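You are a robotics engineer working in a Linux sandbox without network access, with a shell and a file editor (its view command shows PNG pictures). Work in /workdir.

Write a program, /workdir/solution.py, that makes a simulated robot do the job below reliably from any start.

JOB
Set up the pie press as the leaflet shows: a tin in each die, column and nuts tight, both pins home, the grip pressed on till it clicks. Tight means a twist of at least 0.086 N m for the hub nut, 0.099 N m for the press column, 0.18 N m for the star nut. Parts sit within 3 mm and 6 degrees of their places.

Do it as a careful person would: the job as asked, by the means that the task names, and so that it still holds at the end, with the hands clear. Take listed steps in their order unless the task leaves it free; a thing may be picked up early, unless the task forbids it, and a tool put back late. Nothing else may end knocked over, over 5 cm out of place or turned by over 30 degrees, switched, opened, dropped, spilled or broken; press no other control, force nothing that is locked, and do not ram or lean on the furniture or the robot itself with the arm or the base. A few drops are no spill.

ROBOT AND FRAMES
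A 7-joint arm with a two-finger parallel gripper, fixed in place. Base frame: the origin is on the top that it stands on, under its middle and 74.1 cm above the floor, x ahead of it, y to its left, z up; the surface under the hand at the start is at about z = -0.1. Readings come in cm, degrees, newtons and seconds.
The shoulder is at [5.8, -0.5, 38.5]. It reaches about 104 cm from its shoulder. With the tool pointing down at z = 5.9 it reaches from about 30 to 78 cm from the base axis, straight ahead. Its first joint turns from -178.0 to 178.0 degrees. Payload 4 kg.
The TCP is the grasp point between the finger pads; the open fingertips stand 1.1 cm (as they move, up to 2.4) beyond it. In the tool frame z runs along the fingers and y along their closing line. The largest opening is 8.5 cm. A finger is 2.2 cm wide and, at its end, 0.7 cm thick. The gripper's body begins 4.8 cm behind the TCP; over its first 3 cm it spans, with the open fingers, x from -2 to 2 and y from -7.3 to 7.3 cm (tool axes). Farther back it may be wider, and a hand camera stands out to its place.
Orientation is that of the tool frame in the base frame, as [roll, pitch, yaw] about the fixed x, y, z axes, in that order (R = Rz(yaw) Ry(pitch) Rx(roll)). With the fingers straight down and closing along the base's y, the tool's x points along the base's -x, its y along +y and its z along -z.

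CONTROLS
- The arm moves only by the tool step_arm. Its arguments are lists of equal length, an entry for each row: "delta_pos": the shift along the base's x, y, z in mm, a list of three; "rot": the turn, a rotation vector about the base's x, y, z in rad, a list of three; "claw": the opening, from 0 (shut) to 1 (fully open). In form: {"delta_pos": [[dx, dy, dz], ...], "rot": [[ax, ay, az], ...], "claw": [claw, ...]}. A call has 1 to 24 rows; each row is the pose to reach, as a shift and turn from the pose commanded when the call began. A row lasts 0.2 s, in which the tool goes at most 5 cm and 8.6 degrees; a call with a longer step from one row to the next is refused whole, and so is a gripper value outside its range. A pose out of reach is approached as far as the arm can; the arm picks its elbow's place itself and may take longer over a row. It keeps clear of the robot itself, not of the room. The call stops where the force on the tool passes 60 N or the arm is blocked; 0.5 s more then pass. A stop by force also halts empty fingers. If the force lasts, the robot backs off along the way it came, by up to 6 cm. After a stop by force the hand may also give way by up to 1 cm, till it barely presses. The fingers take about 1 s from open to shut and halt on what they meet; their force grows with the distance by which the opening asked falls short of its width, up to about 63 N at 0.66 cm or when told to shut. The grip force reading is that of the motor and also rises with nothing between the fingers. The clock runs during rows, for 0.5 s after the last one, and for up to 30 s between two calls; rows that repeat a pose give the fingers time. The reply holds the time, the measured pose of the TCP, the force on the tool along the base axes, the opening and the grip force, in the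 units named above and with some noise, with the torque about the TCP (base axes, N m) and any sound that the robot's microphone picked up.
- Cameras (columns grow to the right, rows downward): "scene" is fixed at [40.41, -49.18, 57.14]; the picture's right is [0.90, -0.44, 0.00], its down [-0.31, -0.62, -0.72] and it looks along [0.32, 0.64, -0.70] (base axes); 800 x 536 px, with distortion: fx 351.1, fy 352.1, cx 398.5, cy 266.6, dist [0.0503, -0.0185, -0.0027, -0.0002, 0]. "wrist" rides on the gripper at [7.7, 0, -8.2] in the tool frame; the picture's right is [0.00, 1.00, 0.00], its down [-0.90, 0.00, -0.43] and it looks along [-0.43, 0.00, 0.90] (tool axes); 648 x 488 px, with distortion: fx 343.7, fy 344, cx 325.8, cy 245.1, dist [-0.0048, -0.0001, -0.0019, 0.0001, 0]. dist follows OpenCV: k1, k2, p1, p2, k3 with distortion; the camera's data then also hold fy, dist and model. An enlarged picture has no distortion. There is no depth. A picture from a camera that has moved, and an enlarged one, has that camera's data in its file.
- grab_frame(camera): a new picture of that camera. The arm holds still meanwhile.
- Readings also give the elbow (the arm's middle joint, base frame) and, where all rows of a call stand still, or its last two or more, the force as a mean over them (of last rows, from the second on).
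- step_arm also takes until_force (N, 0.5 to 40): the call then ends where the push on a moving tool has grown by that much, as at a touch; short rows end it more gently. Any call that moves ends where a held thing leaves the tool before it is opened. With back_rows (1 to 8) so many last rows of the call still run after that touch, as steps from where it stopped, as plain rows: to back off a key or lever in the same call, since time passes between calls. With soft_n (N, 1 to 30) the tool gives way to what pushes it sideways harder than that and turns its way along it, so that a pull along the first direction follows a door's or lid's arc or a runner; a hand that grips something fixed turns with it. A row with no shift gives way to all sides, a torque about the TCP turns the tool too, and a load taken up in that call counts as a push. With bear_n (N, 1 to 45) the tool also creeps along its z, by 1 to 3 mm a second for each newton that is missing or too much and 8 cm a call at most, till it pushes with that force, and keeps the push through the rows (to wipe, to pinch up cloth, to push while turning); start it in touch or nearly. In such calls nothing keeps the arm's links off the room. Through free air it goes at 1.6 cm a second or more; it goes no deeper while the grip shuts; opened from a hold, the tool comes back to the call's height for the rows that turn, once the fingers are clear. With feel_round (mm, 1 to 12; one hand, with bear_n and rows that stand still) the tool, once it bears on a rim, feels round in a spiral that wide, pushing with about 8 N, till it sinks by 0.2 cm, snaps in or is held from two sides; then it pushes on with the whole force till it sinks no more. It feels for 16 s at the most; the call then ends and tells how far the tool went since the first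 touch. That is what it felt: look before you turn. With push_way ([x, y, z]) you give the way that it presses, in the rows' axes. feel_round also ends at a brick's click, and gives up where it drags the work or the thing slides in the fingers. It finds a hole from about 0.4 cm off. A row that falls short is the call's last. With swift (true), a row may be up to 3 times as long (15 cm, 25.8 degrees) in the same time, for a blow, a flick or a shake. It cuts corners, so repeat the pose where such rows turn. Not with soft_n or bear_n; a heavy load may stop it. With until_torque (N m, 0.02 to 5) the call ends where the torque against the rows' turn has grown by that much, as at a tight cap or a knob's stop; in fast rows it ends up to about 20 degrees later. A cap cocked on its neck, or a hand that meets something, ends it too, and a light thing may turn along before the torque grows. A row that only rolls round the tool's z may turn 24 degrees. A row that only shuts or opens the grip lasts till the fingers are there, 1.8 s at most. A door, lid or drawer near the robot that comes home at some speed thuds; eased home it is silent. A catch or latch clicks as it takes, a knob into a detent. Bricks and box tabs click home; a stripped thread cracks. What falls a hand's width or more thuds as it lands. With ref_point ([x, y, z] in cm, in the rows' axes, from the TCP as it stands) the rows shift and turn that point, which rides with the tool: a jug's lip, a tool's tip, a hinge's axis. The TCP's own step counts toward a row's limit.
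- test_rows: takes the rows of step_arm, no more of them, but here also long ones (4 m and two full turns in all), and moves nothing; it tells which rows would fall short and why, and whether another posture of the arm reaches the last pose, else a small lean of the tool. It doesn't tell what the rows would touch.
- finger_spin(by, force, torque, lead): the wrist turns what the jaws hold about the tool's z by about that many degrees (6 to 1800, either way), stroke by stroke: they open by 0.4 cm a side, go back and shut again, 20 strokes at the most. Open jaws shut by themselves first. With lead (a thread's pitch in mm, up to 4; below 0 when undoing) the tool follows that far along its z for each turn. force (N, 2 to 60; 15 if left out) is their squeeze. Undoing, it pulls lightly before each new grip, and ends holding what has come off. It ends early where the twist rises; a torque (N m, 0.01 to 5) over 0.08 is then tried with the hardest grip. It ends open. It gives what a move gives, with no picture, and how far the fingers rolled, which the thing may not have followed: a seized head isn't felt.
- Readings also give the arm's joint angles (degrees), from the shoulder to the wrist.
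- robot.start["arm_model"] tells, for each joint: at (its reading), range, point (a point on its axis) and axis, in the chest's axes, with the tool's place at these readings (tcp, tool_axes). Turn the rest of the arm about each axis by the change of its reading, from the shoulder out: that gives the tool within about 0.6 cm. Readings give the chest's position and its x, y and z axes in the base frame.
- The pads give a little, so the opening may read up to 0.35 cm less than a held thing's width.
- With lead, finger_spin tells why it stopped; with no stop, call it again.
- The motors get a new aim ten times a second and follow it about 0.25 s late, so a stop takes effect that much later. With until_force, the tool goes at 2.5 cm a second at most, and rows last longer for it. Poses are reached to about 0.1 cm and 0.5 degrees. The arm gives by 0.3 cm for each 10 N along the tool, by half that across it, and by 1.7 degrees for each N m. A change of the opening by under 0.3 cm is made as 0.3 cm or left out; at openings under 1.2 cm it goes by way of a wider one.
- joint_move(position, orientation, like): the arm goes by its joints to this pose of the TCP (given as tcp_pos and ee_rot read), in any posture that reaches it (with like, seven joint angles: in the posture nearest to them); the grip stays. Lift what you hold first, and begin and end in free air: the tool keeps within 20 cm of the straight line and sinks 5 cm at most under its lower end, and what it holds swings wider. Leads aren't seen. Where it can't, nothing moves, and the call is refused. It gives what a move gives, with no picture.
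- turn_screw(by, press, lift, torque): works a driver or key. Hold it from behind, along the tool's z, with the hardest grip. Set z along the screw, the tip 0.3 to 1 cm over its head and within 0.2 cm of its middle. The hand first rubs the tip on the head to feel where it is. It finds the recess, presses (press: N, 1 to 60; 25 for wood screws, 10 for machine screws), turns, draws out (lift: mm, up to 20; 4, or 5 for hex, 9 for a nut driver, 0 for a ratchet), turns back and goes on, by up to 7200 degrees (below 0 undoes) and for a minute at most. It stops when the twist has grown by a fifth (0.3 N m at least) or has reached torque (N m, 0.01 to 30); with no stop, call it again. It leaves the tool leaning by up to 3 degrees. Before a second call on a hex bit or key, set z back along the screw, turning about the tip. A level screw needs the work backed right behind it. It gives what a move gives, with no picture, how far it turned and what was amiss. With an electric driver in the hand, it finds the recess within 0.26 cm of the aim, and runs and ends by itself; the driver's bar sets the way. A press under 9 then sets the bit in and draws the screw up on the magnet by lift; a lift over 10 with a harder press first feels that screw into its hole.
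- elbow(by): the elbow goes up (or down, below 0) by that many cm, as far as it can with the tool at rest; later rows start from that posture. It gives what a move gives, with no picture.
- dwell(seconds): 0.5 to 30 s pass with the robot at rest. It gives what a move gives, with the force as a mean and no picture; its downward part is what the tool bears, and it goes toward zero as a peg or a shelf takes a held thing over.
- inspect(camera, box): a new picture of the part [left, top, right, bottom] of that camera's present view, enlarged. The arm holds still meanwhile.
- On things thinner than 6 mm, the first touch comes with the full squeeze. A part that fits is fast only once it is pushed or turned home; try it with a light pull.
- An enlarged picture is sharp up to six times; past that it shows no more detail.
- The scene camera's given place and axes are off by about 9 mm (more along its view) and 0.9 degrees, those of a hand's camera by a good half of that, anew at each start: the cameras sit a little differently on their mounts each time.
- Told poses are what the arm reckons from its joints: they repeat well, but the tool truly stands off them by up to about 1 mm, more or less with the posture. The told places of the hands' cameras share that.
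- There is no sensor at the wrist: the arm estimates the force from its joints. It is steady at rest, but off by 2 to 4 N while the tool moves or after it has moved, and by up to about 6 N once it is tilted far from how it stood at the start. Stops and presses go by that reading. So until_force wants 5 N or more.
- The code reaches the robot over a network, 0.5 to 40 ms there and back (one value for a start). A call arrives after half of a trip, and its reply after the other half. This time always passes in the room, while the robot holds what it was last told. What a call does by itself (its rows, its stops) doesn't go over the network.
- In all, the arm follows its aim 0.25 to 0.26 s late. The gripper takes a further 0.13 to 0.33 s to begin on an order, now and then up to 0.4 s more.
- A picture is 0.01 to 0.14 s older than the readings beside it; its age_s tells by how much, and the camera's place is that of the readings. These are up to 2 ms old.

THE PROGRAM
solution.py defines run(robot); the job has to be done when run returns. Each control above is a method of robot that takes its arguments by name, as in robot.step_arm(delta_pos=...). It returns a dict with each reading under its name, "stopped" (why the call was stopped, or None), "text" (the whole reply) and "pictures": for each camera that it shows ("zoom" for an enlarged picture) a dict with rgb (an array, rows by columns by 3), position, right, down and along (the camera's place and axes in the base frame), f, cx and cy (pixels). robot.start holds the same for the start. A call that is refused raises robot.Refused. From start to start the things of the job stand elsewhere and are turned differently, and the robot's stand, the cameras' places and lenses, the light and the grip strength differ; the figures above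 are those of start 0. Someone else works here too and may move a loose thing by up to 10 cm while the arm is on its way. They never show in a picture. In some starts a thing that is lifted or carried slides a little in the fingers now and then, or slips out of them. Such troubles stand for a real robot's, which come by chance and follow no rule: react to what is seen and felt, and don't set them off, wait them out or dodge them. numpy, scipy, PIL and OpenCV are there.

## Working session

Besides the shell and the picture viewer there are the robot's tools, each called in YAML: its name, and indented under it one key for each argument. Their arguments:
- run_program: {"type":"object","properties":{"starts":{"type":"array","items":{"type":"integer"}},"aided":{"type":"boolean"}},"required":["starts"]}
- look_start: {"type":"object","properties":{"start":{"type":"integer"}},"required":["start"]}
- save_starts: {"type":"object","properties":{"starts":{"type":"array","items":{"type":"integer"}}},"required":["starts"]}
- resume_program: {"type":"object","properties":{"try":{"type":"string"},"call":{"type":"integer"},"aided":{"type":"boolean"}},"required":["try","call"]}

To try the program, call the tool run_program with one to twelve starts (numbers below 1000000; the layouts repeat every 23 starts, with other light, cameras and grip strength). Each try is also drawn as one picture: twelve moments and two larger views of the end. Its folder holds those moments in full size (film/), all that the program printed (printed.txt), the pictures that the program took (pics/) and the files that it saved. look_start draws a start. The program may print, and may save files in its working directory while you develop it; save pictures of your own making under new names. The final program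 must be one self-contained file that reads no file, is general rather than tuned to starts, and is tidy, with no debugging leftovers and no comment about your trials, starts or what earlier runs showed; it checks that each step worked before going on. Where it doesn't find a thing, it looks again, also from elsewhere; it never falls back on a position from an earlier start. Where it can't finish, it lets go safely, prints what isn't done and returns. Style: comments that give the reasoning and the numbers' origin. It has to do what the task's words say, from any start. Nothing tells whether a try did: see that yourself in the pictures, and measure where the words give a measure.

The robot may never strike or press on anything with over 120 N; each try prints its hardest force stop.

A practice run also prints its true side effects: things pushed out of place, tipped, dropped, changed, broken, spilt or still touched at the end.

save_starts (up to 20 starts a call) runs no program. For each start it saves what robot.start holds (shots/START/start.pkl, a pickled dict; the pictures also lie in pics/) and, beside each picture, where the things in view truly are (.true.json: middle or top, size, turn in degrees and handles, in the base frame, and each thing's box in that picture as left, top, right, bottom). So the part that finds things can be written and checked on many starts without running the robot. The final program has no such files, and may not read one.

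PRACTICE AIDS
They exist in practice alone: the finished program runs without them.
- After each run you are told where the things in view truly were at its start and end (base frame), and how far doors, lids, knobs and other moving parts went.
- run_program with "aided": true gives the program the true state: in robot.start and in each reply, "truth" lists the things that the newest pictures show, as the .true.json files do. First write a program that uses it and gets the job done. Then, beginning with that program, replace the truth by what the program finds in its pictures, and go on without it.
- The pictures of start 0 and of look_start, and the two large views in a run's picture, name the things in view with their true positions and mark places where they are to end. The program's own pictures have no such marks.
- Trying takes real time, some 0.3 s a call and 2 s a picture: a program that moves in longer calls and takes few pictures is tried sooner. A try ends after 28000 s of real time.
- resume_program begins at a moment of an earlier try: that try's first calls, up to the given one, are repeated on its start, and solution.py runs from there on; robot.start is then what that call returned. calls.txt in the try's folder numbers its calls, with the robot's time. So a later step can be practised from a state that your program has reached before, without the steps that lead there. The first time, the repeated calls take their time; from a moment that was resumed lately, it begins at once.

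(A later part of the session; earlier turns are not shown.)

```bash
cd /workdir && cat src/40_vision.py src/50_arm.py
```

```text
# ---------------------------------------------------------------------------
# Seeing. A part is found by laying the edges of its model over a picture.
# Edges, unlike colours, survive changes of light and the mirror finish of the
# metal parts.
# ---------------------------------------------------------------------------

DIRECTIONS = 12         # edge directions told apart in a coarse search
MODEL_ERROR = 0.012     # how far a modelled edge may lie from the real one


class View:
    """An enlarged, and hence undistorted, picture with the pose of its camera."""

    def __init__(self, picture, mount, hand):
        self.image = np.asarray(picture["rgb"], np.float32)
        self.f = picture["f"]
        self.centre = vec(picture["cx"], picture["cy"]) - 0.5
        self.size = vec(*self.image.shape[1::-1])
        self.told = camera_pose(picture)
        self.pose = self.told @ mount
        self.hand = hand
        self.smooth = cv2.GaussianBlur(self.image, (0, 0), 1.0)
        # Most pixels lie on no edge, so the median step between neighbours is the grain.
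        self.grain = max(0.5, float(np.median(np.linalg.norm(np.diff(self.smooth[::3], axis=1), axis=2))))
        self.maps = {}

    def pixels(self, in_camera):
        return self.centre + self.f * in_camera[..., :2] / np.maximum(in_camera[..., 2:], 0.1)

    def scale_at(self, point):
        """Pixels per cm at a point."""
        return self.f / max(apply(inv(self.pose), point)[2], 5.0)

    def outline(self, shape, pose, others, spacing, camera=None):
        """The shape's edge points that show in this picture, about `spacing` pixels apart: their
        places in the shape's frame, their normals in the picture and their weights."""
        camera = self.pose if camera is None else camera
        gap = spacing / self.scale_at(place(pose))
        points, tangents = all_edges(shape, apply(inv(pose), place(camera)), gap)
        seen = inv(camera) @ pose
        pixels = self.pixels(apply(seen, points))
        along = self.pixels(apply(seen, points + 0.1 * gap * tangents)) - pixels
        length = np.linalg.norm(along, axis=1) + 1e-9
        keep = np.flatnonzero(((pixels > 4) & (pixels < self.size - 5)).all(1))
        keep = keep[~hidden_by([(shape, pose), self.hand] + others, apply(pose, points[keep]), place(camera))]
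        normals = np.c_[along[keep, 1], -along[keep, 0]] / length[keep, None]
        weights = np.minimum(1.0, 10 * length[keep] / spacing)
        # Only a rod's short ends show where it lies along its length, so rare directions count more.
        balanced = weights / ((normals @ normals.T) ** 8 @ weights + 4) ** 0.7
        return points[keep], normals, balanced * weights.sum() / max(balanced.sum(), 1e-9)

    def edges_across(self, pixels, normals, reach):
        """Offsets and strengths (0 to 1) of the picture's edges along each normal."""
        steps = np.arange(-reach - 1.5, reach + 2)
        tangents = np.c_[-normals[:, 1], normals[:, 0]]
        colour = 0
        for aside in (-2.5, 0, 2.5):
            at = np.float32((pixels + aside * tangents)[:, None] + steps[:, None] * normals[:, None])
            colour = colour + cv2.remap(self.smooth, at[..., 0], at[..., 1], cv2.INTER_LINEAR,
                                        borderMode=cv2.BORDER_REPLICATE) / 3
        slope = np.linalg.norm(np.diff(colour, axis=1), axis=2)
        before, here, after = slope[:, :-2], slope[:, 1:-1], slope[:, 2:]
        peak = (here > before) & (here >= after)
        offset = np.arange(-reach, reach + 1) + peak * 0.5 * (before - after) / np.minimum(
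            before - 2 * here + after, -1e-6)
        clear = np.maximum(here - 1.4 * self.grain, 0) * peak
        return offset, clear / (clear + 2 * self.grain)

    def direction_maps(self, shrink):
        """For each direction, how clearly an edge with that normal runs at or next to each pixel
        of the picture made `shrink` times smaller."""
        if shrink not in self.maps:
            small = cv2.resize(self.image, None, fx=1 / shrink, fy=1 / shrink, interpolation=cv2.INTER_AREA)
            small = np.log(cv2.GaussianBlur(small, (0, 0), 0.6 if shrink > 1 else 1.0) + 25)
            gx, gy = (cv2.Scharr(small, cv2.CV_32F, i, 1 - i) / 32 for i in (1, 0))
            cos2, sin2 = (gx * gx - gy * gy).sum(2), (2 * gx * gy).sum(2)
            power = np.hypot(cos2, sin2) + 1e-9
            strength = power / (power + 0.06 ** 2)      # the wood's grain stays below 6 % a pixel
            maps = []
            for angle in np.arange(DIRECTIONS) * 2 * np.pi / DIRECTIONS:
                agree = np.maximum((cos2 * np.cos(angle) + sin2 * np.sin(angle)) / power, 0) ** 3
                near = cv2.dilate(np.float32(strength * agree), np.ones((3, 3), np.uint8))
                maps.append(cv2.GaussianBlur(near, (0, 0), 0.7))
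            self.maps[shrink] = np.array(maps)
        return self.maps[shrink]

    def scan(self, shape, pose, others, shifts, step):
        """How well the shape's edges match the picture at each of the shifts, `step` cm apart."""
        shrink = int(np.clip(round(step * self.scale_at(place(pose)) / 2.2), 1, 12))
        points, normals, weights = self.outline(shape, pose, others, 3.5 * shrink)
        if len(points) < 8:
            return np.zeros(len(shifts))
        maps = self.direction_maps(shrink)
        direction = np.rint(np.arctan2(normals[:, 1], normals[:, 0]) * DIRECTIONS / np.pi).astype(int) % DIRECTIONS
        seen = apply(inv(self.pose) @ pose, points) + (shifts @ self.pose[:3, :3])[:, None]
        col, row = np.moveaxis(np.floor((self.pixels(seen) + 0.5) / shrink).astype(int), -1, 0)
        inside = (col >= 0) & (col < maps.shape[2]) & (row >= 0) & (row < maps.shape[1])
        return (maps[direction, row * inside, col * inside] * inside) @ weights / (weights.sum() + 2)

    def match(self, shape, pose, others):
        """The share of the shape's visible edges that the picture confirms, to about 0.3 mm."""
        points, normals, weights = self.outline(shape, pose, others, 6)
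        if len(points) < 12:
            return 0.0
        slack = max(1.1, 0.022 * self.scale_at(place(pose)))
        offset, strength = self.edges_across(self.pixels(apply(inv(self.pose) @ pose, points)), normals,
                                             int(3 * slack) + 1)
        hit = (np.minimum(1, 1.5 * strength) * np.exp(-0.5 * (offset / slack) ** 2)).max(1)
        return float(hit @ weights / (weights.sum() + 3))

    def share_shown(self, points, others):
        """The share of the points that lie in the picture and behind none of the other bodies."""
        pixels = self.pixels(apply(inv(self.pose), points))
        inside = ((pixels > 0) & (pixels < self.size)).all(1)
        return float(np.mean(inside & ~hidden_by([self.hand] + others, points, place(self.pose))))

    def change_at(self, points, earlier):
        """How much the picture differs round each point from an earlier one of the same view, 0 to 1.
        A pixel has changed if its colour is off by well over the grain and 12 % of its brightness."""
        before = earlier.smooth * self.smooth.mean((0, 1)) / earlier.smooth.mean((0, 1))
        usual = 5 * self.grain + 0.12 * np.linalg.norm(np.maximum(before, self.smooth), axis=2)
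        change = np.clip(np.linalg.norm(self.smooth - before, axis=2) / usual - 1, 0, 1)
        change = cv2.GaussianBlur(change, (0, 0), 0.8 * self.scale_at(points.mean(0)))
        at = np.float32(self.pixels(apply(inv(self.pose), points)))
        return cv2.remap(change, at[None, :, 0], at[None, :, 1], cv2.INTER_LINEAR)[0]


def camera_pose(picture):
    pose = shift(picture["position"])
    axes = np.c_[picture["right"], picture["down"], picture["along"]]
    pose[:3, :3] = Rotation.from_matrix(axes).as_matrix()
    return pose


def fit_edges(terms, start, spread, windows):
    """Adjusts parameters till model edges lie on picture edges.

    A term is (view, shape, bodies that may hide it, function from the parameters to the poses
    of camera and shape). `spread` says how far each parameter is expected to lie from zero; with
    a spread of zero it is left alone. Each round accepts edges within one of the `windows` (cm).
    """
    values, spread = np.array(start, float), np.array(spread, float)
    free = np.flatnonzero(spread)
    for window in windows:
        outlines = []
        for view, shape, others, poses in terms:
            camera, pose = poses(values)
            points, normals, weights = view.outline(shape, pose, others, 7, camera)
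            if len(points) > 5:
                outlines.append((view, poses, points, normals, weights, view.scale_at(place(pose))))
        for _ in range(3):
            normal_matrix, pull = np.diag(spread[free] ** -2.0), -values[free] / spread[free] ** 2
            for view, poses, points, normals, weights, scale in outlines:
                trials = [values] + [values + 1e-4 * np.eye(len(values))[i] for i in free]
                pixels, *moved = [view.pixels(apply(inv(camera) @ pose, points))
                                  for camera, pose in map(poses, trials)]
                slopes = ((np.array(moved) - pixels) * normals).sum(2).T / 1e-4
                width = max(1.2, window * scale)
                offset, strength = view.edges_across(pixels, normals, int(2.5 * width) + 1)
                merit = strength * np.exp(-0.5 * (offset / width) ** 2)
                error = offset[np.arange(len(points)), merit.argmax(1)]
                # Neighbouring points share their errors, so a shape counts as 40 measurements at most.
                weight = (merit.max(1) * weights * 40 / max(weights.sum(), 200)
                          / max(0.4, MODEL_ERROR * scale) ** 2)
                normal_matrix = normal_matrix + slopes.T @ (slopes * weight[:, None])
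                pull = pull + slopes.T @ (weight * error)
            values[free] += np.linalg.solve(normal_matrix, pull)
    return values


def nudged(pose, frame, values):
    """The pose after a shift and a turn (six values) along and about the axes of a frame."""
    return frame @ shift(values[:3]) @ turn(values[3:6]) @ inv(frame) @ pose


def grid(reach, step):
    """Points `step` apart that fill a box with the half sizes `reach`."""
    axes = [np.arange(-int(r / step + 0.5), int(r / step + 0.5) + 1) * step for r in reach]
    return np.stack(np.meshgrid(*axes, indexing="ij"), -1).reshape(-1, len(reach))


def best_apart(scores, points, count, apart):
    """Indices of the best scores whose points lie at least `apart` from each other."""
    scores, chosen = np.array(scores, float), []
    while len(chosen) < count and scores.max() > 0:
        chosen.append(int(scores.argmax()))
        scores[np.linalg.norm(points - points[chosen[-1]], axis=1) < apart] = 0
    return chosen


# How far a thing may be off the pose where it is looked for: a coarse search covers shifts up to
# `reach`, `step` apart, and the `turns`; `spread` is for the fine fit, as in fit_edges.
Leeway = namedtuple("Leeway", "spread reach step turns", defaults=[[(0, 0, 0)]])


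def locate(view, shape, pose, others, frame, leeway):
    """Finds a shape near a pose, with the leeway given in the frame's axes: a coarse search, then
    fine fits from the pose itself and the three best places. Returns the best and its match."""
    spread, reach, step, turns = leeway
    shifts = grid(reach, step)
    starts = np.vstack([np.c_[shifts, np.tile(t, (len(shifts), 1))] for t in turns])
    scores = np.concatenate([view.scan(shape, nudged(pose, frame, np.r_[0, 0, 0, t]), others,
                                       shifts @ frame[:3, :3].T, step) for t in turns])
    term = (view, shape, others, lambda values: (view.pose, nudged(pose, frame, values)))
    best = pose, 0.0
    for start in [np.zeros(6), *starts[best_apart(scores, starts * np.repeat([1, 0.05], 3), 3, 1.7 * step)]]:
        found = nudged(pose, frame, fit_edges([term], start, spread, (0.6 * step, 0.3 * step, 0.02)))
        quality = view.match(shape, found, others)
        if quality > best[1]:
            best = found, quality
    return best


def plate_candidates(view):
    """Rough poses of the press frame. The picture is laid flat onto the plate's height; the plate
    is the 19 x 24 cm patch that is less orange than the board on each of its sides."""
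    cell, height = 0.5, 2.8     # table at about -0.5, board 1.5 and plate 1.8 high
    xs, ys = np.meshgrid(np.arange(10, 115, cell), np.arange(-80, 80, cell))
    seen = apply(inv(view.pose), np.dstack([xs, ys, np.full(xs.shape, height)]))
    at = np.float32(np.where(seen[..., 2:] > 5, view.pixels(seen), -9))
    flat = cv2.remap(view.smooth, at[..., 0], at[..., 1], cv2.INTER_LINEAR)
    orange = np.clip((2 * flat[..., 0] - flat[..., 1] - flat[..., 2]) / (flat.sum(2) + 60), -0.25, 0.3)
    offsets = grid((18, 18), cell)[:, ::-1]
    side = int(np.sqrt(len(offsets)))
    best = 0.0, None
    for yaw in range(0, 180, 4):
        x, y = (offsets @ turn(yaw * Z)[:2, :2]).T
        masks = [(abs(x) < 9.5) & (abs(y) < 12)]
        masks += [(abs(x - s * 11) < 1.5) & (abs(y) < 12) for s in (-1, 1)]
        masks += [(abs(y - s * 13) < 1.0) & (abs(x) < 9.5) for s in (-1, 1)]
        inner, *around = [cv2.filter2D(orange, -1, np.float32(m / m.sum()).reshape(side, side)) for m in masks]
        contrast = (np.mean(around, 0) + np.min(around, 0)) / 2 - inner
        index = np.unravel_index(contrast.argmax(), contrast.shape)
        if contrast[index] > best[0]:
            best = contrast[index], shift(xs[index], ys[index], height) @ turn(yaw * Z)
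    if best[0] < 0.12:
        return []
    return [best[1] @ turn(half * Z) @ shift(-2.5 * Y) for half in (0, 180)]


# ---------------------------------------------------------------------------
# The arm and its camera.
# ---------------------------------------------------------------------------

DOWN = np.diag([-1.0, 1.0, -1.0, 1.0])      # fingers down, camera on the side of the robot
SHOULDER = vec(6.0, 0.0, 38.5)
UPPER_ARM, FOREARM, HAND_LENGTH = 42.1, 31.4, 31.0      # from the joint places in the arm's model


class Trouble(Exception):
    """A step did not go as planned."""


def tool_pose(point, yaw, lean=0.0):
    """Fingers down with the camera looking toward the heading `yaw`, then leant toward it."""
    return shift(point) @ turn(yaw * Z) @ turn(-lean * Y) @ DOWN


REST = tool_pose((55, 5, 37), -90)      # high over the work, where each joint has room both ways
SWIVEL = 18         # the elbow is kept this far to the left, away from the leaflet's stand


def bearing(point):
    return heading(point[:2] - SHOULDER[:2])


def lean_and_twist(pose):
    """Splits a tool attitude into a lean from the vertical and a twist about it. The twist is what
    joint 7 reads with the elbow up, so going evenly between two twists stays within its range."""
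    lean = swing(-Z, pose[:3, 2])
    return lean, wrap(heading((turn(-lean) @ pose)[:3, 0]) - bearing(place(pose)))


def between(start, goal, pace, turn_pace):
    """Evenly spaced poses from one pose (left out) to another."""
    (lean0, twist0), (lean1, twist1) = lean_and_twist(start), lean_and_twist(goal)
    yaw0, yaw1 = twist0 + bearing(place(start)) + 180, twist1 + bearing(place(goal)) + 180
    way = place(goal) - place(start)
    count = int(max(norm(way) / pace, (norm(lean1 - lean0) + abs(yaw1 - yaw0)) / turn_pace)) + 1
    return [shift(place(start) + s * way) @ turn(lean0 + s * (lean1 - lean0))
            @ turn((yaw0 + s * (yaw1 - yaw0)) * Z) @ DOWN for s in np.arange(1, count + 1) / count]


def shoulder_to_wrist(pose):
    return place(pose) - HAND_LENGTH * pose[:3, 2] - SHOULDER


def triangle_angle(side, other_side, opposite):
    return np.degrees(np.arccos((side ** 2 + other_side ** 2 - opposite ** 2) / (2 * side * other_side)))


def reach_margin(pose):
    """How comfortably the arm reaches a tool pose with its elbow up, roughly in cm to spare."""
    to_wrist = shoulder_to_wrist(pose)
    span = norm(to_wrist)
    # The elbow bends by 2 to 145 degrees, which puts the wrist 24.3 to 73.5 cm from the shoulder.
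    # With the wrist over the base or far round to a side, the elbow would near the walls behind the robot.
    margin = min(span - 24.6, 73.4 - span, norm(to_wrist[:2]) - 19, (60 - abs(heading(to_wrist) - 20)) / 2)
    if margin < 0:
        return margin
    forearm = apply(turn(triangle_angle(span, FOREARM, UPPER_ARM) * unit(np.cross(Z, to_wrist))), to_wrist)
    bend, twist = norm(swing(forearm, pose[:3, 2])), abs(lean_and_twist(pose)[1])
    return min(margin, (110 - bend) / 4, (165 - twist) / 8)     # joints 6 and 7 end at 117 and 175


def postures(pose, swivel):
    """Joint angles for a tool pose with the elbow swung to the left by `swivel`, one set for each
    way that the wrist can bend. Shoulder and wrist each turn about z, y and z."""
    to_wrist = shoulder_to_wrist(pose)
    span, left = min(norm(to_wrist), UPPER_ARM + FOREARM - 0.1), unit(np.cross(Z, to_wrist))
    rise, dip = triangle_angle(span, UPPER_ARM, FOREARM), triangle_angle(span, FOREARM, UPPER_ARM)
    upper_arm = turn(-swivel * unit(to_wrist)) @ turn(swing(Z, to_wrist) - rise * left) @ turn(heading(to_wrist) * Z)
    wrist = inv(upper_arm @ turn((rise + dip) * Y)) @ pose @ turn(180 * Z)
    (j1, j2, j3), (j5, j6, j7) = Rotation.from_matrix([upper_arm[:3, :3], wrist[:3, :3]]).as_euler("ZYZ", degrees=True)
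    return wrap(vec([j1, j2, -j3, rise + dip, -j5, j6, -j7], [j1, j2, -j3, rise + dip, 180 - j5, -j6, 180 - j7]))


def shoulder_load(pose, mass):
    """The share of the shoulder's strength that it takes to lift `mass` kg at a far tool pose. The
    arm acts as 2 kg at the elbow, 2 at the wrist and 1 at the tool, and stalls at 333 kg cm."""
    return (2 * UPPER_ARM + 2 * norm(shoulder_to_wrist(pose)[:2])
            + (1 + mass) * norm((place(pose) - SHOULDER)[:2])) / 333


class Arm:
    """Moves the tool to absolute poses and keeps the latest readings. Rows count from the pose last
    commanded, which the robot does not tell; `aim` is this program's reckoning of it."""

    def __init__(self, robot):
        self.robot, self.sounds = robot, ""
        self.read(robot.start)
        self.aim, self.samples = self.pose, 1
        self.claw = min(1.0, self.width / FULL_OPENING)

    def read(self, reply):
        self.reply = reply
        self.pose = shift(reply["tcp_pos"])
        self.pose[:3, :3] = Rotation.from_euler("xyz", reply["ee_rot"], degrees=True).as_matrix()
        self.width = reply["width"]
        self.sounds += str(reply.get("heard") or "")

    def call(self, control, **arguments):
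        """Runs a control that leaves the tool at a pose of its own choosing."""
        try:
            self.read(getattr(self.robot, control)(**arguments))
        except self.robot.Refused as refusal:
            raise Trouble(f"{control} was refused ({refusal})") from refusal
        self.aim, self.samples = self.pose, 1
        return self.reply

    def follow(self, poses, **options):
        """Goes through the poses, a row each. Returns why it stopped, or None."""
        for first in range(0, len(poses), 24):
            rows = poses[first:first + 24]
            self.read(self.robot.step_arm(
                delta_pos=[(10 * (place(row) - place(self.aim))).tolist() for row in rows],
                rot=[np.radians(turn_between(self.aim, row)).tolist() for row in rows],
                claw=[self.claw] * len(rows), **options))
            self.aim = rows[-1]
            # After a stop, or short of a pose out of reach, the robot goes on from where it stands.
            if self.reply["stopped"] or "out of reach" in self.reply["text"]:
                self.aim, self.samples = self.pose, 0
                return self.reply["stopped"] or "out of reach"
        return None

    def move(self, *goals, pace=4.0, **options):
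        """Goes through the goals in straight lines, `pace` cm a row."""
        poses, start = [], self.aim
        for goal in goals:
            poses += between(start, goal, pace, min(7.0, 2 * pace))
            start = goal
        return self.follow(poses, **options)

    def slide(self, offset, **options):
        return self.move(shift(offset) @ self.aim, **options)

    def glide(self, *goals, pace=4.0):
        """A move that comes to rest in free air, which takes three more rows. There the tool lands
        within 1 mm of the commanded pose, so the mean of such landings corrects the reckoning."""
        stopped = self.move(*goals, *[goals[-1]] * 3, pace=pace)
        miss, twist = place(self.pose) - place(self.aim), turn_between(self.aim, self.pose)
        self.samples = min(self.samples + 1, 6) if norm(miss) < 0.16 and norm(twist) < 0.7 else 1
        self.aim = shift(miss / self.samples) @ turn_about(place(self.aim), twist / self.samples) @ self.aim
        return stopped

    def wait(self):
        self.follow([self.aim] * 4)

    def open_to(self, opening):
        self.claw = float(np.clip(opening / FULL_OPENING, 0, 1))
        self.follow([self.aim])

    def take_posture(self, pose, joints):
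        """Goes straight up to a pose's height, then by the joints to that pose, with angles near those
        given. The robot's search for a way does not succeed every time."""
        angles = Rotation.from_matrix(pose[:3, :3]).as_euler("xyz", degrees=True)
        for higher in range(6):
            self.slide(max(0, pose[2, 3] + higher - self.aim[2, 3]) * Z)
            with suppress(Trouble):
                self.call("joint_move", position=place(pose).tolist(), orientation=angles.tolist(), like=joints.tolist())
                return
        raise Trouble("the arm finds no way to another posture")

    def rest(self):
        """Rows let elbow and wrist drift toward their stops; this brings them back."""
        self.take_posture(REST, postures(REST, SWIVEL)[0])

    def unwind_above(self, pose, swivel):
        """Goes to above a pose, clear of the press, in the posture that leaves joints 5 and 7 most room there."""
        way = abs(postures(pose, swivel)[:, 4::2]).max(1).argmin()
        above = shift(max(0, 30 - pose[2, 3]) * Z) @ pose
        self.take_posture(above, postures(above, swivel)[way])

    def is_wound_up(self):
        return abs(vec(*self.reply["joint angles"])[4::2]).max() > 167

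    def swing_elbow_out(self):
        """With the elbow out to the side, the joint along the upper arm bears part of a far load."""
        pose = self.aim
        self.unwind_above(pose, 60)
        self.glide(pose)
        self.call("elbow", by=SHOULDER[2] - self.reply["elbow"][2])
        self.glide(pose)


class Eye:
    """The cameras. `mount` is how the hand camera truly sits against its told pose."""

    def __init__(self, robot, arm):
        self.robot, self.arm = robot, arm
        self.lenses = robot.start["pictures"]
        self.on_tool = inv(arm.pose) @ camera_pose(self.lenses["wrist"])
        self.mount = np.eye(4)

    def picture(self, camera, box=None):
        rows, columns = self.lenses[camera]["rgb"].shape[:2]
        box = np.clip([0, 0, columns, rows] if box is None else box, 0, [columns, rows] * 2)
        picture = self.robot.inspect(camera=camera, box=[float(edge) for edge in box])["pictures"]["zoom"]
        return View(picture, self.mount if camera == "wrist" else np.eye(4),
                    (hand_shape(self.arm.width), self.arm.pose))

    def look_at(self, points, margin, camera="wrist"):
        """An enlarged picture that holds the points with `margin` cm around them."""
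        lens = self.lenses[camera]
        pose = self.arm.pose @ self.on_tool @ self.mount if camera == "wrist" else camera_pose(lens)
        seen = apply(inv(pose), points)
        scale = lens["f"] / np.maximum(seen[:, 2:], 3.0)
        pixels = vec(lens["cx"], lens["cy"]) + seen[:, :2] * scale
        size = vec(*lens["rgb"].shape[1::-1])
        low = np.clip((pixels - margin * scale).min(0), 0, size)
        high = np.clip((pixels + margin * scale).max(0), 0, size)
        half = size / 2 * max(1 / 6, *((high - low) / size))       # sharp up to six times
        middle = np.clip((low + high) / 2, half, size - half)
        return self.picture(camera, np.r_[middle - half, middle + half])

    def viewpoint(self, target, distance, yaw, lean):
        """The tool pose that has the target a little above the picture's middle, clear of the fingers."""
        attitude = tool_pose((0, 0, 0), yaw, lean)
        return shift(target - apply(attitude @ self.on_tool, distance * unit((0, -0.2, 1)))) @ attitude
```

```bash
cd /workdir && cat src/60_plan.py src/65_room.py
```

```text
# ---------------------------------------------------------------------------
# Parts, and ways to hold them.
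# ---------------------------------------------------------------------------

GAP = 0.6           # how much wider than a part the fingers open at the least
NEARLY = 0.25       # a part this near its place is there; the job allows 0.3


class Hold:
    """A way to pinch a part: the fingers close across `width` round `point` and their tips pass it
    by `bite`. At a lean of 0 they point along the part's -z and close along its y, or along its z
    if `endwise`; `spins` turn all that about the part's z."""

    def __init__(self, point, width, bite, leans=range(0, 181, 15), spins=range(0, 360, 10), endwise=False):
        self.point, self.width, self.bite, self.spins = vec(*point), width, bite, np.array(spins)
        self.stances = [turn(roll * X) @ turn(-lean * Y) @ DOWN @ shift((bite - fingertip(width)) * Z)
                        for lean in sorted({wrap(sign * lean) for lean in leans for sign in (-1, 1)}, key=abs)
                        for roll in ((90, -90) if endwise else (0,))]

    def tools(self, stance):
        """The tool's poses in the part's frame, one for each spin."""
        return [shift(self.point) @ turn(spin * Z) @ stance for spin in self.spins]


class Body:
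    """Something with a shape and a pose in the base frame."""

    def __init__(self, name, shape, pose):
        self.name, self.shape, self.pose = name, shape, pose
        self.cloud = surface_of(shape)
        self.box = Block(self.cloud.min(0), self.cloud.max(0))
        self.radius = np.linalg.norm(self.cloud - self.middle(np.eye(4)), axis=1).max()

    def points(self, pose=None):
        return apply(self.pose if pose is None else pose, self.cloud)

    def middle(self, pose=None):
        return apply(self.pose if pose is None else pose, (self.box.low + self.box.high) / 2)


class Part(Body):
    """A loose part, with its holds from the best to the worst. It rests on a flat top with one of
    its directions `ups` pointing up, and looks the same after a turn of `repeat` about its z (0: any
    turn). The fingers are asked to close `squeeze` under its width; 1 cm gives their full force."""

    def __init__(self, name, shape, pose, ups, holds, repeat=0, squeeze=1.0, mass=0.1):
        super().__init__(name, shape, pose)
        self.ups = [unit(up) for up in ups]
        self.holds, self.repeat, self.squeeze, self.mass = holds, repeat, squeeze, mass
        self.lost_at = None     # its last pose, for as long as it is missing
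        self.seat = None        # where it belongs, once its turn has come

    def gap(self, hold):
        """Where the board presents a part, there is room to open the fingers wider."""
        return 2 * GAP if hold is self.holds[0] else GAP

    def sits_at(self, pose):
        return norm(self.middle() - self.middle(pose)) < NEARLY and norm(swing(pose[:3, 2], self.pose[:3, 2])) < 5

    def is_entered(self):
        """Whether it is on its way into its seat, near enough to be caught there."""
        if self.seat is None:
            return False
        x, y, z = place(inv(self.seat) @ self.pose)
        return np.hypot(x, y) < 0.5 and z < 3.2 and norm(swing(self.seat[:3, 2], self.pose[:3, 2])) < 20

    def centre_on(self, seat):
        """A round seat fixes all but the part's turn, and more exactly than a picture does."""
        if self.repeat < 360:
            self.pose = seat @ turn(heading((inv(seat) @ self.pose)[:3, 0]) * Z)

    def centred(self, attitude):
        return shift(-self.middle(attitude)) @ attitude

    def resting(self, step):
        """Its attitudes on a flat top, `step` degrees apart, as poses with its middle at the origin."""
        return [self.centred(turn(yaw * Z) @ turn(swing(up + 1e-9 * X, Z))) for up in self.ups
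                for yaw in np.arange(0, 360 if abs(up[2]) < 1 else self.repeat or 1, step)]

    def leaning(self, step):
        """Likewise, the attitudes that it may take with one side up on something, by up to 40 degrees."""
        attitudes = [turn(yaw * Z) @ turn(-tilt * Y) @ turn(spin * Z)
                     for tilt in np.arange(step, 180, step) for spin in np.arange(0, self.repeat or 1, step)
                     for yaw in np.arange(0, 360, step / np.sin(np.radians(tilt)))]
        return [self.centred(attitude) for attitude in attitudes
                if (self.ups @ attitude[2, :3]).max() > np.cos(np.radians(40))]


def lay_out(press):
    """The parts where the board presents them, and the fixed things. A part's place on the board
    only says where to look first: each is found in a picture before it is touched. Its first hold
    is the one for that place; the others are for when it has fallen over."""
    def at(x, y, z=0.0):
        return press @ shift(x, y, BOARD + z)

    def along(axis, places, width, bites, **options):
        return [Hold(where * axis, width, bite, **options) for bite in bites for where in places]

    steep, across_x, across_y, lobes = range(0, 75, 5), (90, 270), (0, 180), range(0, 360, 60)
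    parts = [
        Part("column", COLUMN, at(16, 11.5), [Z, (1, 0, -0.05)],
             [Hold(11.6 * Z, 2.19, 1.7, [0])] + along(Z, (7.5, 5, 10, 2.5, 12), 2.19, [0.6]), mass=0.4),
        Part("sleeve", SLEEVE, at(23.5, 11.5), [Z, X, -Z],
             [Hold(5.6 * Z, 3.15, 0.5, [0])] + along(Z, (4, 2.2, 5.4, 0.8), 3.15, [0.7])
             + [Hold(3.1 * Z, 6.2, 0.6, [0], endwise=True)]),
        Part("washer", WASHER, at(-17, 4, 0.8), [Z],
             [Hold(0.15 * Z, 4.0, 0.7, [0]), Hold(0.15 * Z, 4.0, 0.06, [0])], squeeze=0.5),
        Part("turntable", TURNTABLE, at(-32.5, 5.5, 0.8), [Z], along(Z, [2.7], 2.96, (0.85, 0.3), leans=steep),
             repeat=90, mass=0.6),
        Part("hub nut", HUB_NUT, at(-17, 11.5), [Z, X, -Z],
             [Hold(1.2 * Z, 2.95, 0.9, [0, 10])] + along(Z, [1.2], 2.95, (0.4, -0.15))
             + [Hold(0.9 * Z, 1.8, 0.5, [0], endwise=True)]),
        Part("index pin", INDEX_PIN, at(13.5, -12.5, 0.2), [X],
             [Hold(3.4 * Z, 1.6, 0.75), Hold(3.5 * Z, 1.6, 0.2), Hold(3.25 * Z, 1.6, -0.05, [45]),
              Hold(2.1 * Z, 4.2, 0.6, [0], endwise=True), Hold(1.1 * Z, 0.6, 0.3)]),
        Part("punch", PUNCH, at(39, 4), [Z, (1, 0, -0.225)],
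             [Hold(8 * Z, 1.2, 1.5, [0, 10, 20])] + along(Z, (5, 6.5, 8.5), 1.2, [0.5]) + [Hold(2.4 * Z, 4.25, 0.8)]),
        Part("head", HEAD, at(31, 11), [Z, (1, 0.06, 0), (-1, 0.06, 0), (0, 0.73, -0.68), (0, 0.13, -1)],
             [Hold((0, -3.1, 4.4), 2.18, 1.4, [0, 10, 20, 30], across_x), Hold((0, -3.2, 2.5), 2.18, 0, spins=across_x),
              Hold((0, -1.25, 4.4), 6.09, 0.6, spins=across_y), Hold(3.2 * Z, 3.58, 0.8, spins=across_x),
              Hold((0, -0.9, 3.19), 6.37, 0.8, [0], endwise=True), Hold((0, -6.4, 1.17), 2.33, 0.8, [0], endwise=True)],
             repeat=360),
        Part("lever", LEVER, at(15.5, 4.5, 1.5), [Z, X, -X, -Y],
             [Hold(-2.6 * Y, 0.99, 0.5, [0], across_x)] + along(-Y, (3.2, 4.2, 1), 0.99, (0.2, -0.25), spins=across_x)
             + along(-Y, (3.2, 4.2, 1), 1.4, (0.35, 0, -0.55), spins=[0], endwise=True)
             + [Hold(-6.6 * Y, 0.79, 0.3, spins=across_x), Hold(-6.6 * Y, 0.79, 0.3, spins=[0], endwise=True)],
             repeat=360),
        Part("star nut", STAR_NUT, at(39, 11.5), [Z, Y, -Z],
             [Hold(1.2 * Z, 3.3, 0.85, [0, 5, 10, 15], lobes)] + along(Z, [1.1], 3.3, (0.4, -0.15), spins=lobes)
             + along(Z, [1.1], 3.5, (0.4, -0.15), spins=range(30, 360, 60))
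             + [Hold(0.89 * Z, 1.78, 0.5, [0], endwise=True)], repeat=60),
        Part("pivot pin", PIVOT_PIN, at(26.8, -5.5, 1.6) @ Z_TO_X, [X],
             [Hold(4.9 * Z, 1.6, 0.7, [90]), Hold(4.9 * Z, 1.6, 0.4), Hold(4.1 * Z, 1.6, 0.35),
              Hold(2.5 * Z, 5.0, 0.6, [0], endwise=True), Hold(1.8 * Z, 0.6, 0.3)]),
        Part("grip", GRIP, at(22.57, 4.2, 1.76) @ Z_TO_FRONT, [(1, 0, 0.028)],
             [Hold(4.4 * Z, 2.3, 1.05, [90]), Hold(4.4 * Z, 2.3, 0.5), Hold(7.5 * Z, 2.55, 0.6),
              Hold(1.3 * Z, 2.1, 0.6)])]
    for k, spot in enumerate([(-16, -4.5), (-21, -12.5), (-30, -12.5), (-39, -12.5)], 1):
        parts.append(Part(f"die {k}", DIE, at(*spot), [Z, X, -Z],
                          [Hold(2.15 * Z, 5.75, 0.6, steep)] + along(Z, (2.0, 1.1), 5.75, [0.5])
                          + [Hold(1.35 * Z, 2.69, 0, [0], endwise=True)], mass=0.15))
    for k, spot in enumerate([(21, -13), (30, -13), (39, -13), (39, -4.5)], 1):
        # The thin tins are squeezed less; by how they are turned, the fingers halt at 4.85 to 5.1 cm.
        parts.append(Part(f"tin {k}", TIN, at(*spot), [Z, (1, 0, -0.1), -Z],
                          [Hold(2.1 * Z, 5.1, 1.0, [0]), Hold(2.1 * Z, 5.1, 0.45), Hold(2.1 * Z, 5.1, -1.05, [135])],
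                          squeeze=0.58))

    def peg(radius, height):
        return Lathe([(0, 0), (radius, 0), (radius, height), (0, height)])

    stand = Lathe([(0, 0), (1.3, 0), (1.3, 0.8), (0.55, 0.8), (0.45, 1.8), (0, 1.8)])
    rests = [("washer's stand", at(-17, 4), stand), ("turntable's stand", at(-32.5, 5.5), stand),
             ("column's peg", at(16, 11.5), peg(0.42, 0.8)), ("sleeve's peg", at(23.5, 11.5), peg(1.0, 0.8)),
             ("hub nut's peg", at(-17, 11.5), peg(0.32, 0.8)), ("star nut's peg", at(39, 11.5), peg(0.32, 0.8)),
             ("index pin's holder", at(13.5, -12.5), peg(0.9, 2.52)),
             ("lever's rest", at(15.5, 1.9), Block((-0.45, -2.85, 0), (0.45, 2.85, 0.78))),
             ("grip's front rest", at(22.57, 3.0), Block((-1.5, -0.3, 0), (1.5, 0.3, 1.8))),
             ("grip's rear rest", at(22.57, -3.3), Block((-1.7, -0.3, 0), (1.7, 0.3, 1.8))),
             ("pivot pin's front rest", at(27.9, -5.5), Block((-0.3, -0.7, 0), (0.3, 0.7, 1.5))),
             ("pivot pin's rear rest", at(31.0, -5.5), Block((-0.55, -0.45, 0), (0.55, 0.45, 0.77)))]
    fixed = [Body("plate", PLATE, press), Body("spindle", SPINDLE, press), Body("stud", STUD, press)]
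    fixed += [Body(name, [solid], pose) for name, pose, solid in rests]
    return {body.name: body for body in parts + fixed}


# ---------------------------------------------------------------------------
# Room for the hand and for the parts.
# ---------------------------------------------------------------------------

def box_distances(points, low, high):
    """The distances from points to boxes; below zero inside."""
    outside = np.maximum(low - points, points - high)
    return np.linalg.norm(np.maximum(outside, 0), axis=-1) + np.minimum(outside.max(-1), 0)


def limits(boxes):
    """The low and the high corners of boxes, as one array."""
    return np.float32([[box.low for box in boxes], [box.high for box in boxes]])


@cache
def hand_limits(*openings):
    return limits([box for opening in openings for box in hand_shape(opening)])


# Taking a part with `tool` (a pose in its frame) and leaving it at the pose `end`.
Transfer = namedtuple("Transfer", "cost hold tool end", defaults=[np.inf, None, None, None])
BOX_CORNERS = np.array(list(np.ndindex(2, 2, 2)), np.float32)
CELL, CELLS = 0.5, 520      # the map of heights reaches 130 cm each way from the robot


class Room:
    """Tells where the hand and a part can go among the bodies."""

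    def __init__(self, board, rear, bodies):
        self.board, self.rear = board, rear
        self.clouds = [np.float32(body.points()) for body in bodies]
        self.middles = np.array([(c.min(0) + c.max(0)) / 2 for c in self.clouds])
        self.radii = np.array([np.linalg.norm(c - m, axis=1).max() for c, m in zip(self.clouds, self.middles)])
        self.known_costs = {}

    def gaps(self, pose, boxes, enough):
        """Gaps from each box at the pose to the surroundings (first row) and to each body nearer than `enough`."""
        low, high = boxes[:, :, None]
        corners = apply(inv(self.board) @ pose, low + BOX_CORNERS * (high - low))
        x, y, height = np.moveaxis(corners - BOARD_LOW * Z, -1, 0)
        to_leaflet = 0.89 * (self.rear - y) + 0.45 * height     # its stand leans back by 27 degrees or more
        rows = [np.min([box_distances(corners, BOARD_LOW, BOARD_HIGH), height, to_leaflet, SIDE_WALL - x], (0, 2))]
        back = np.float32(inv(pose))
        nears = box_distances(apply(back, self.middles), low, high) < self.radii + enough
        for cloud, near in zip(self.clouds, nears.T):
            if near.any():
                points = cloud @ back[:3, :3].T + back[:3, 3]
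                points = points[((points > low[near].min(0) - enough) & (points < high[near].max(0) + enough)).all(1)]
                rows.append(np.full(len(near), float(enough)))
                rows[-1][near] = box_distances(points, low[near], high[near]).min(1, initial=enough)
        return np.array(rows)

    def cost(self, tool, openings, mass=0.0):
        """What speaks against working at this tool pose; infinite if it can't be. One point stands
        for 12 degrees of lean, and the other terms are weighed against that."""
        if tool[2, 2] > -0.24:      # leant by over 76 degrees, the wrist would lie on the table
            return np.inf
        margin = min(reach_margin(tool), reach_margin(tool @ shift(-3 * Z)))
        if margin < 0:
            return np.inf
        lean, twist = lean_and_twist(tool)
        cost = (norm(lean) / 12 + abs(twist - 30) / 150 + 3 * max(0, 1 - margin / 3) ** 2
                + 100 * max(0, shoulder_load(tool, mass) - 0.94))
        boxes = hand_limits(*openings)
        # The fingers' boxes are exact and have to come close; the rest of the hand is known less well.
        finger = boxes[0, :, 2] > -4
        least, ample = np.where(finger, 0.02, 0.15), np.where(finger, 0.7, 2.0)
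        for back in (0, 1.2, 3):
            gaps = self.gaps(tool @ shift(-back * Z), boxes, 2.0)
            if (gaps < least).any():
                return np.inf
            tight = np.maximum(0, 1 - gaps / ample) ** 2
            cost += 2 * (tight[:, finger].max(1).sum() + tight[:, ~finger].max(1).sum())
        return cost

    def costs(self, part, pose, hold, stance, gap):
        """The costs of all spins of a hold on a part at a pose, with the fingers opening by `gap`."""
        key = pose.tobytes(), hold, stance.tobytes(), gap
        if key not in self.known_costs:
            low, high = hand_limits(hold.width + 0.8)[:, :, None]
            costs = []
            for tool in hold.tools(stance):
                cost = self.cost(pose @ tool, (hold.width, hold.width + gap), part.mass)
                fits = cost < np.inf and box_distances(part.points(inv(tool)), low, high).min() > 0.1
                costs.append(cost if fits else np.inf)
            self.known_costs[key] = np.array(costs)
        return self.known_costs[key]

    def transfer(self, part, start, end):
        """The best way to take a part at one pose and leave it at another, turned as its shape allows."""
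        best = Transfer()
        for rank, hold in enumerate(part.holds):
            change = hold.spins - hold.spins[:, None]
            extra = 3 * rank ** 0.5 + abs(wrap(change)) / 400 + np.where(change % (part.repeat or 1), np.inf, 0)
            for stance in hold.stances:
                take = self.costs(part, start, hold, stance, part.gap(hold))
                if take.min() < best.cost:
                    total = take[:, None] + self.costs(part, end, hold, stance, GAP) + extra
                    i, j = np.unravel_index(total.argmin(), total.shape)
                    if total[i, j] < best.cost:
                        best = Transfer(total[i, j], hold, hold.tools(stance)[i], end @ turn(change[i, j] * Z))
            if best.hold:
                break
        return best

    def from_above(self, part):
        """The best way to take a part along its own axis."""
        hold = part.holds[0]
        costs = self.costs(part, part.pose, hold, hold.stances[0], part.gap(hold))
        return Transfer(costs.min(), hold, hold.tools(hold.stances[0])[costs.argmin()], part.pose)

    def detour(self, part, goal):
        """The first of several transfers that take a part to a goal by way of free spots."""
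        ends, stops = [(goal, 0.0)], self.free_poses(part)
        for _ in range(3):      # backward from the goal, one more stop each time
            ends = [(stop, min(self.transfer(part, stop, end).cost + rest for end, rest in ends)) for stop in stops]
            ends = [(stop, rest) for stop, rest in ends if rest < np.inf]
            firsts = [(self.transfer(part, part.pose, stop), rest) for stop, rest in ends]
            first = min(firsts, key=lambda pair: pair[0].cost + pair[1], default=[Transfer()])[0]
            if first.hold or not ends:
                break
        return first

    @cached_property
    def relief(self):
        """The height of table, board and bodies over a grid of cells."""
        heights = np.full((CELLS, CELLS), self.board[2, 3] + BOARD_LOW[2], np.float32)
        points = np.vstack(self.clouds + [apply(self.board, Block(BOARD_LOW, BOARD_HIGH).surface(CELL))])
        np.maximum.at(heights, self.cells(points), points[:, 2])
        return cv2.morphologyEx(heights, cv2.MORPH_CLOSE, np.ones((3, 3)))

    @staticmethod
    def cells(points):
        return tuple(np.clip(points[..., axis] / CELL + CELLS / 2, 0, CELLS - 1).astype(int) for axis in (0, 1))

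    def settled(self, points, shifts):
        """The shifts, each with the height at which the points come to rest on what is beneath."""
        points = points[np.argsort(points[:, 2])]
        lowest = points[np.unique(np.ravel_multi_index(self.cells(points), (CELLS, CELLS)), return_index=True)[1]]
        return np.c_[shifts[:, :2], (self.relief[self.cells(lowest + shifts[:, None])] - lowest[:, 2]).max(1)]

    @cached_property
    def spare(self):
        """How far the ground is flat round each cell."""
        flat = cv2.morphologyEx(self.relief, cv2.MORPH_GRADIENT, np.ones((3, 3))) < 0.05
        return CELL * cv2.distanceTransform(np.uint8(flat), cv2.DIST_L2, 5)

    def way_out(self, part):
        """The level shift, never uphill and not toward the table's edge, that gives a part most room."""
        points, best = part.points(), (-np.inf, None)
        for angle in range(0, 360, 15):
            for way in np.arange(0.5, 7, 0.5)[:, None] * turn(angle * Z)[:3, 0]:
                if (self.settled(points, way[None])[0, 2] > self.settled(points, 0 * way[None])[0, 2] + 0.1
                        or apply(inv(self.board), part.middle() + way)[1] < BOARD_LOW[1] + 3):
                    break
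                merit = np.minimum(self.spare[self.cells(points + way)], 3).mean() - 0.05 * norm(way)
                if merit > best[0] and norm(way) > 1.2:
                    best = merit, way
        return best[1]

    def free_poses(self, part):
        """For each way that a part can rest, the roomiest flat spot in easy reach, on board or plate."""
        spots = apply(self.board, grid((39, 12, 0), 1.5))
        ease = -abs(np.linalg.norm((spots - SHOULDER)[:, :2], axis=1) - 55) / 12
        poses = []
        for attitude in part.resting(45):
            points = part.points(attitude)
            room = self.spare[self.cells(points[::3] + spots[:, None])].min(1)
            best = (np.minimum(room, 4) + ease - 9 * (room < 0.5)).argmax()
            if room[best] >= 0.5:
                poses.append(shift(self.settled(points, spots[[best]])[0]) @ attitude)
        return poses

    def route(self, start, goal, load, pace):
        """Poses on a way between two tool poses that rises no higher, and no sooner, than it takes
        to leave 2 cm all round the load: a part that slips out should not fall far."""
        def line(a, b):
            return between(a, b, pace, 6.9)

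        if norm((place(goal) - place(start))[:2]) < 4:
            gap = min(self.least_gap(pose, load, 1.1) for pose in (start, goal)) - 0.1
            if all(self.least_gap(pose, load, 1.1) >= gap for pose in line(start, goal)):
                return [goal]
        midway = bearing((place(start) + place(goal)) / 2)
        easy = tool_pose(apply(turn(midway * Z), (55, 0, goal[2, 3])) + SHOULDER * X, midway - 150)
        for way in ([start] + line(start, goal), [start] + line(start, easy) + line(easy, goal)):
            if len(load) > 1:
                way = [shift(min(0, start[2, 3] - pose[2, 3]) * Z) @ pose for pose in way[:-1]] + [goal]
            heights = vec(*[self.clear_height(pose, load) for pose in way])
            # One climb and one descent, each a pose away from the obstacle.
            heights = np.max([heights, np.r_[heights[1:], 0], np.r_[0, heights[:-1]]], axis=0)
            heights = np.minimum(np.maximum.accumulate(heights), np.maximum.accumulate(heights[::-1])[::-1])
            poses = [shift((height - pose[2, 3]) * Z) @ pose for pose, height in zip(way, heights)]
            if min(map(reach_margin, poses)) > min(0, reach_margin(start), reach_margin(goal)) - 0.5:
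                return poses + [goal]
        raise Trouble("there is no clear way for the hand")

    def least_gap(self, tool, load, enough):
        return min(enough, *(self.gaps(tool @ offset, boxes, enough).min() for offset, boxes in load))

    def clear_height(self, tool, load):
        """The lowest height, not under the tool's own, to which the load can come down from above."""
        rise = 20.0     # the press is 17 cm high
        while rise > 0 and (gap := self.least_gap(shift(rise * Z) @ tool, load, 7.0)) > 2.3:
            rise -= gap - 2.0
        return tool[2, 3] + max(rise, 0)
```

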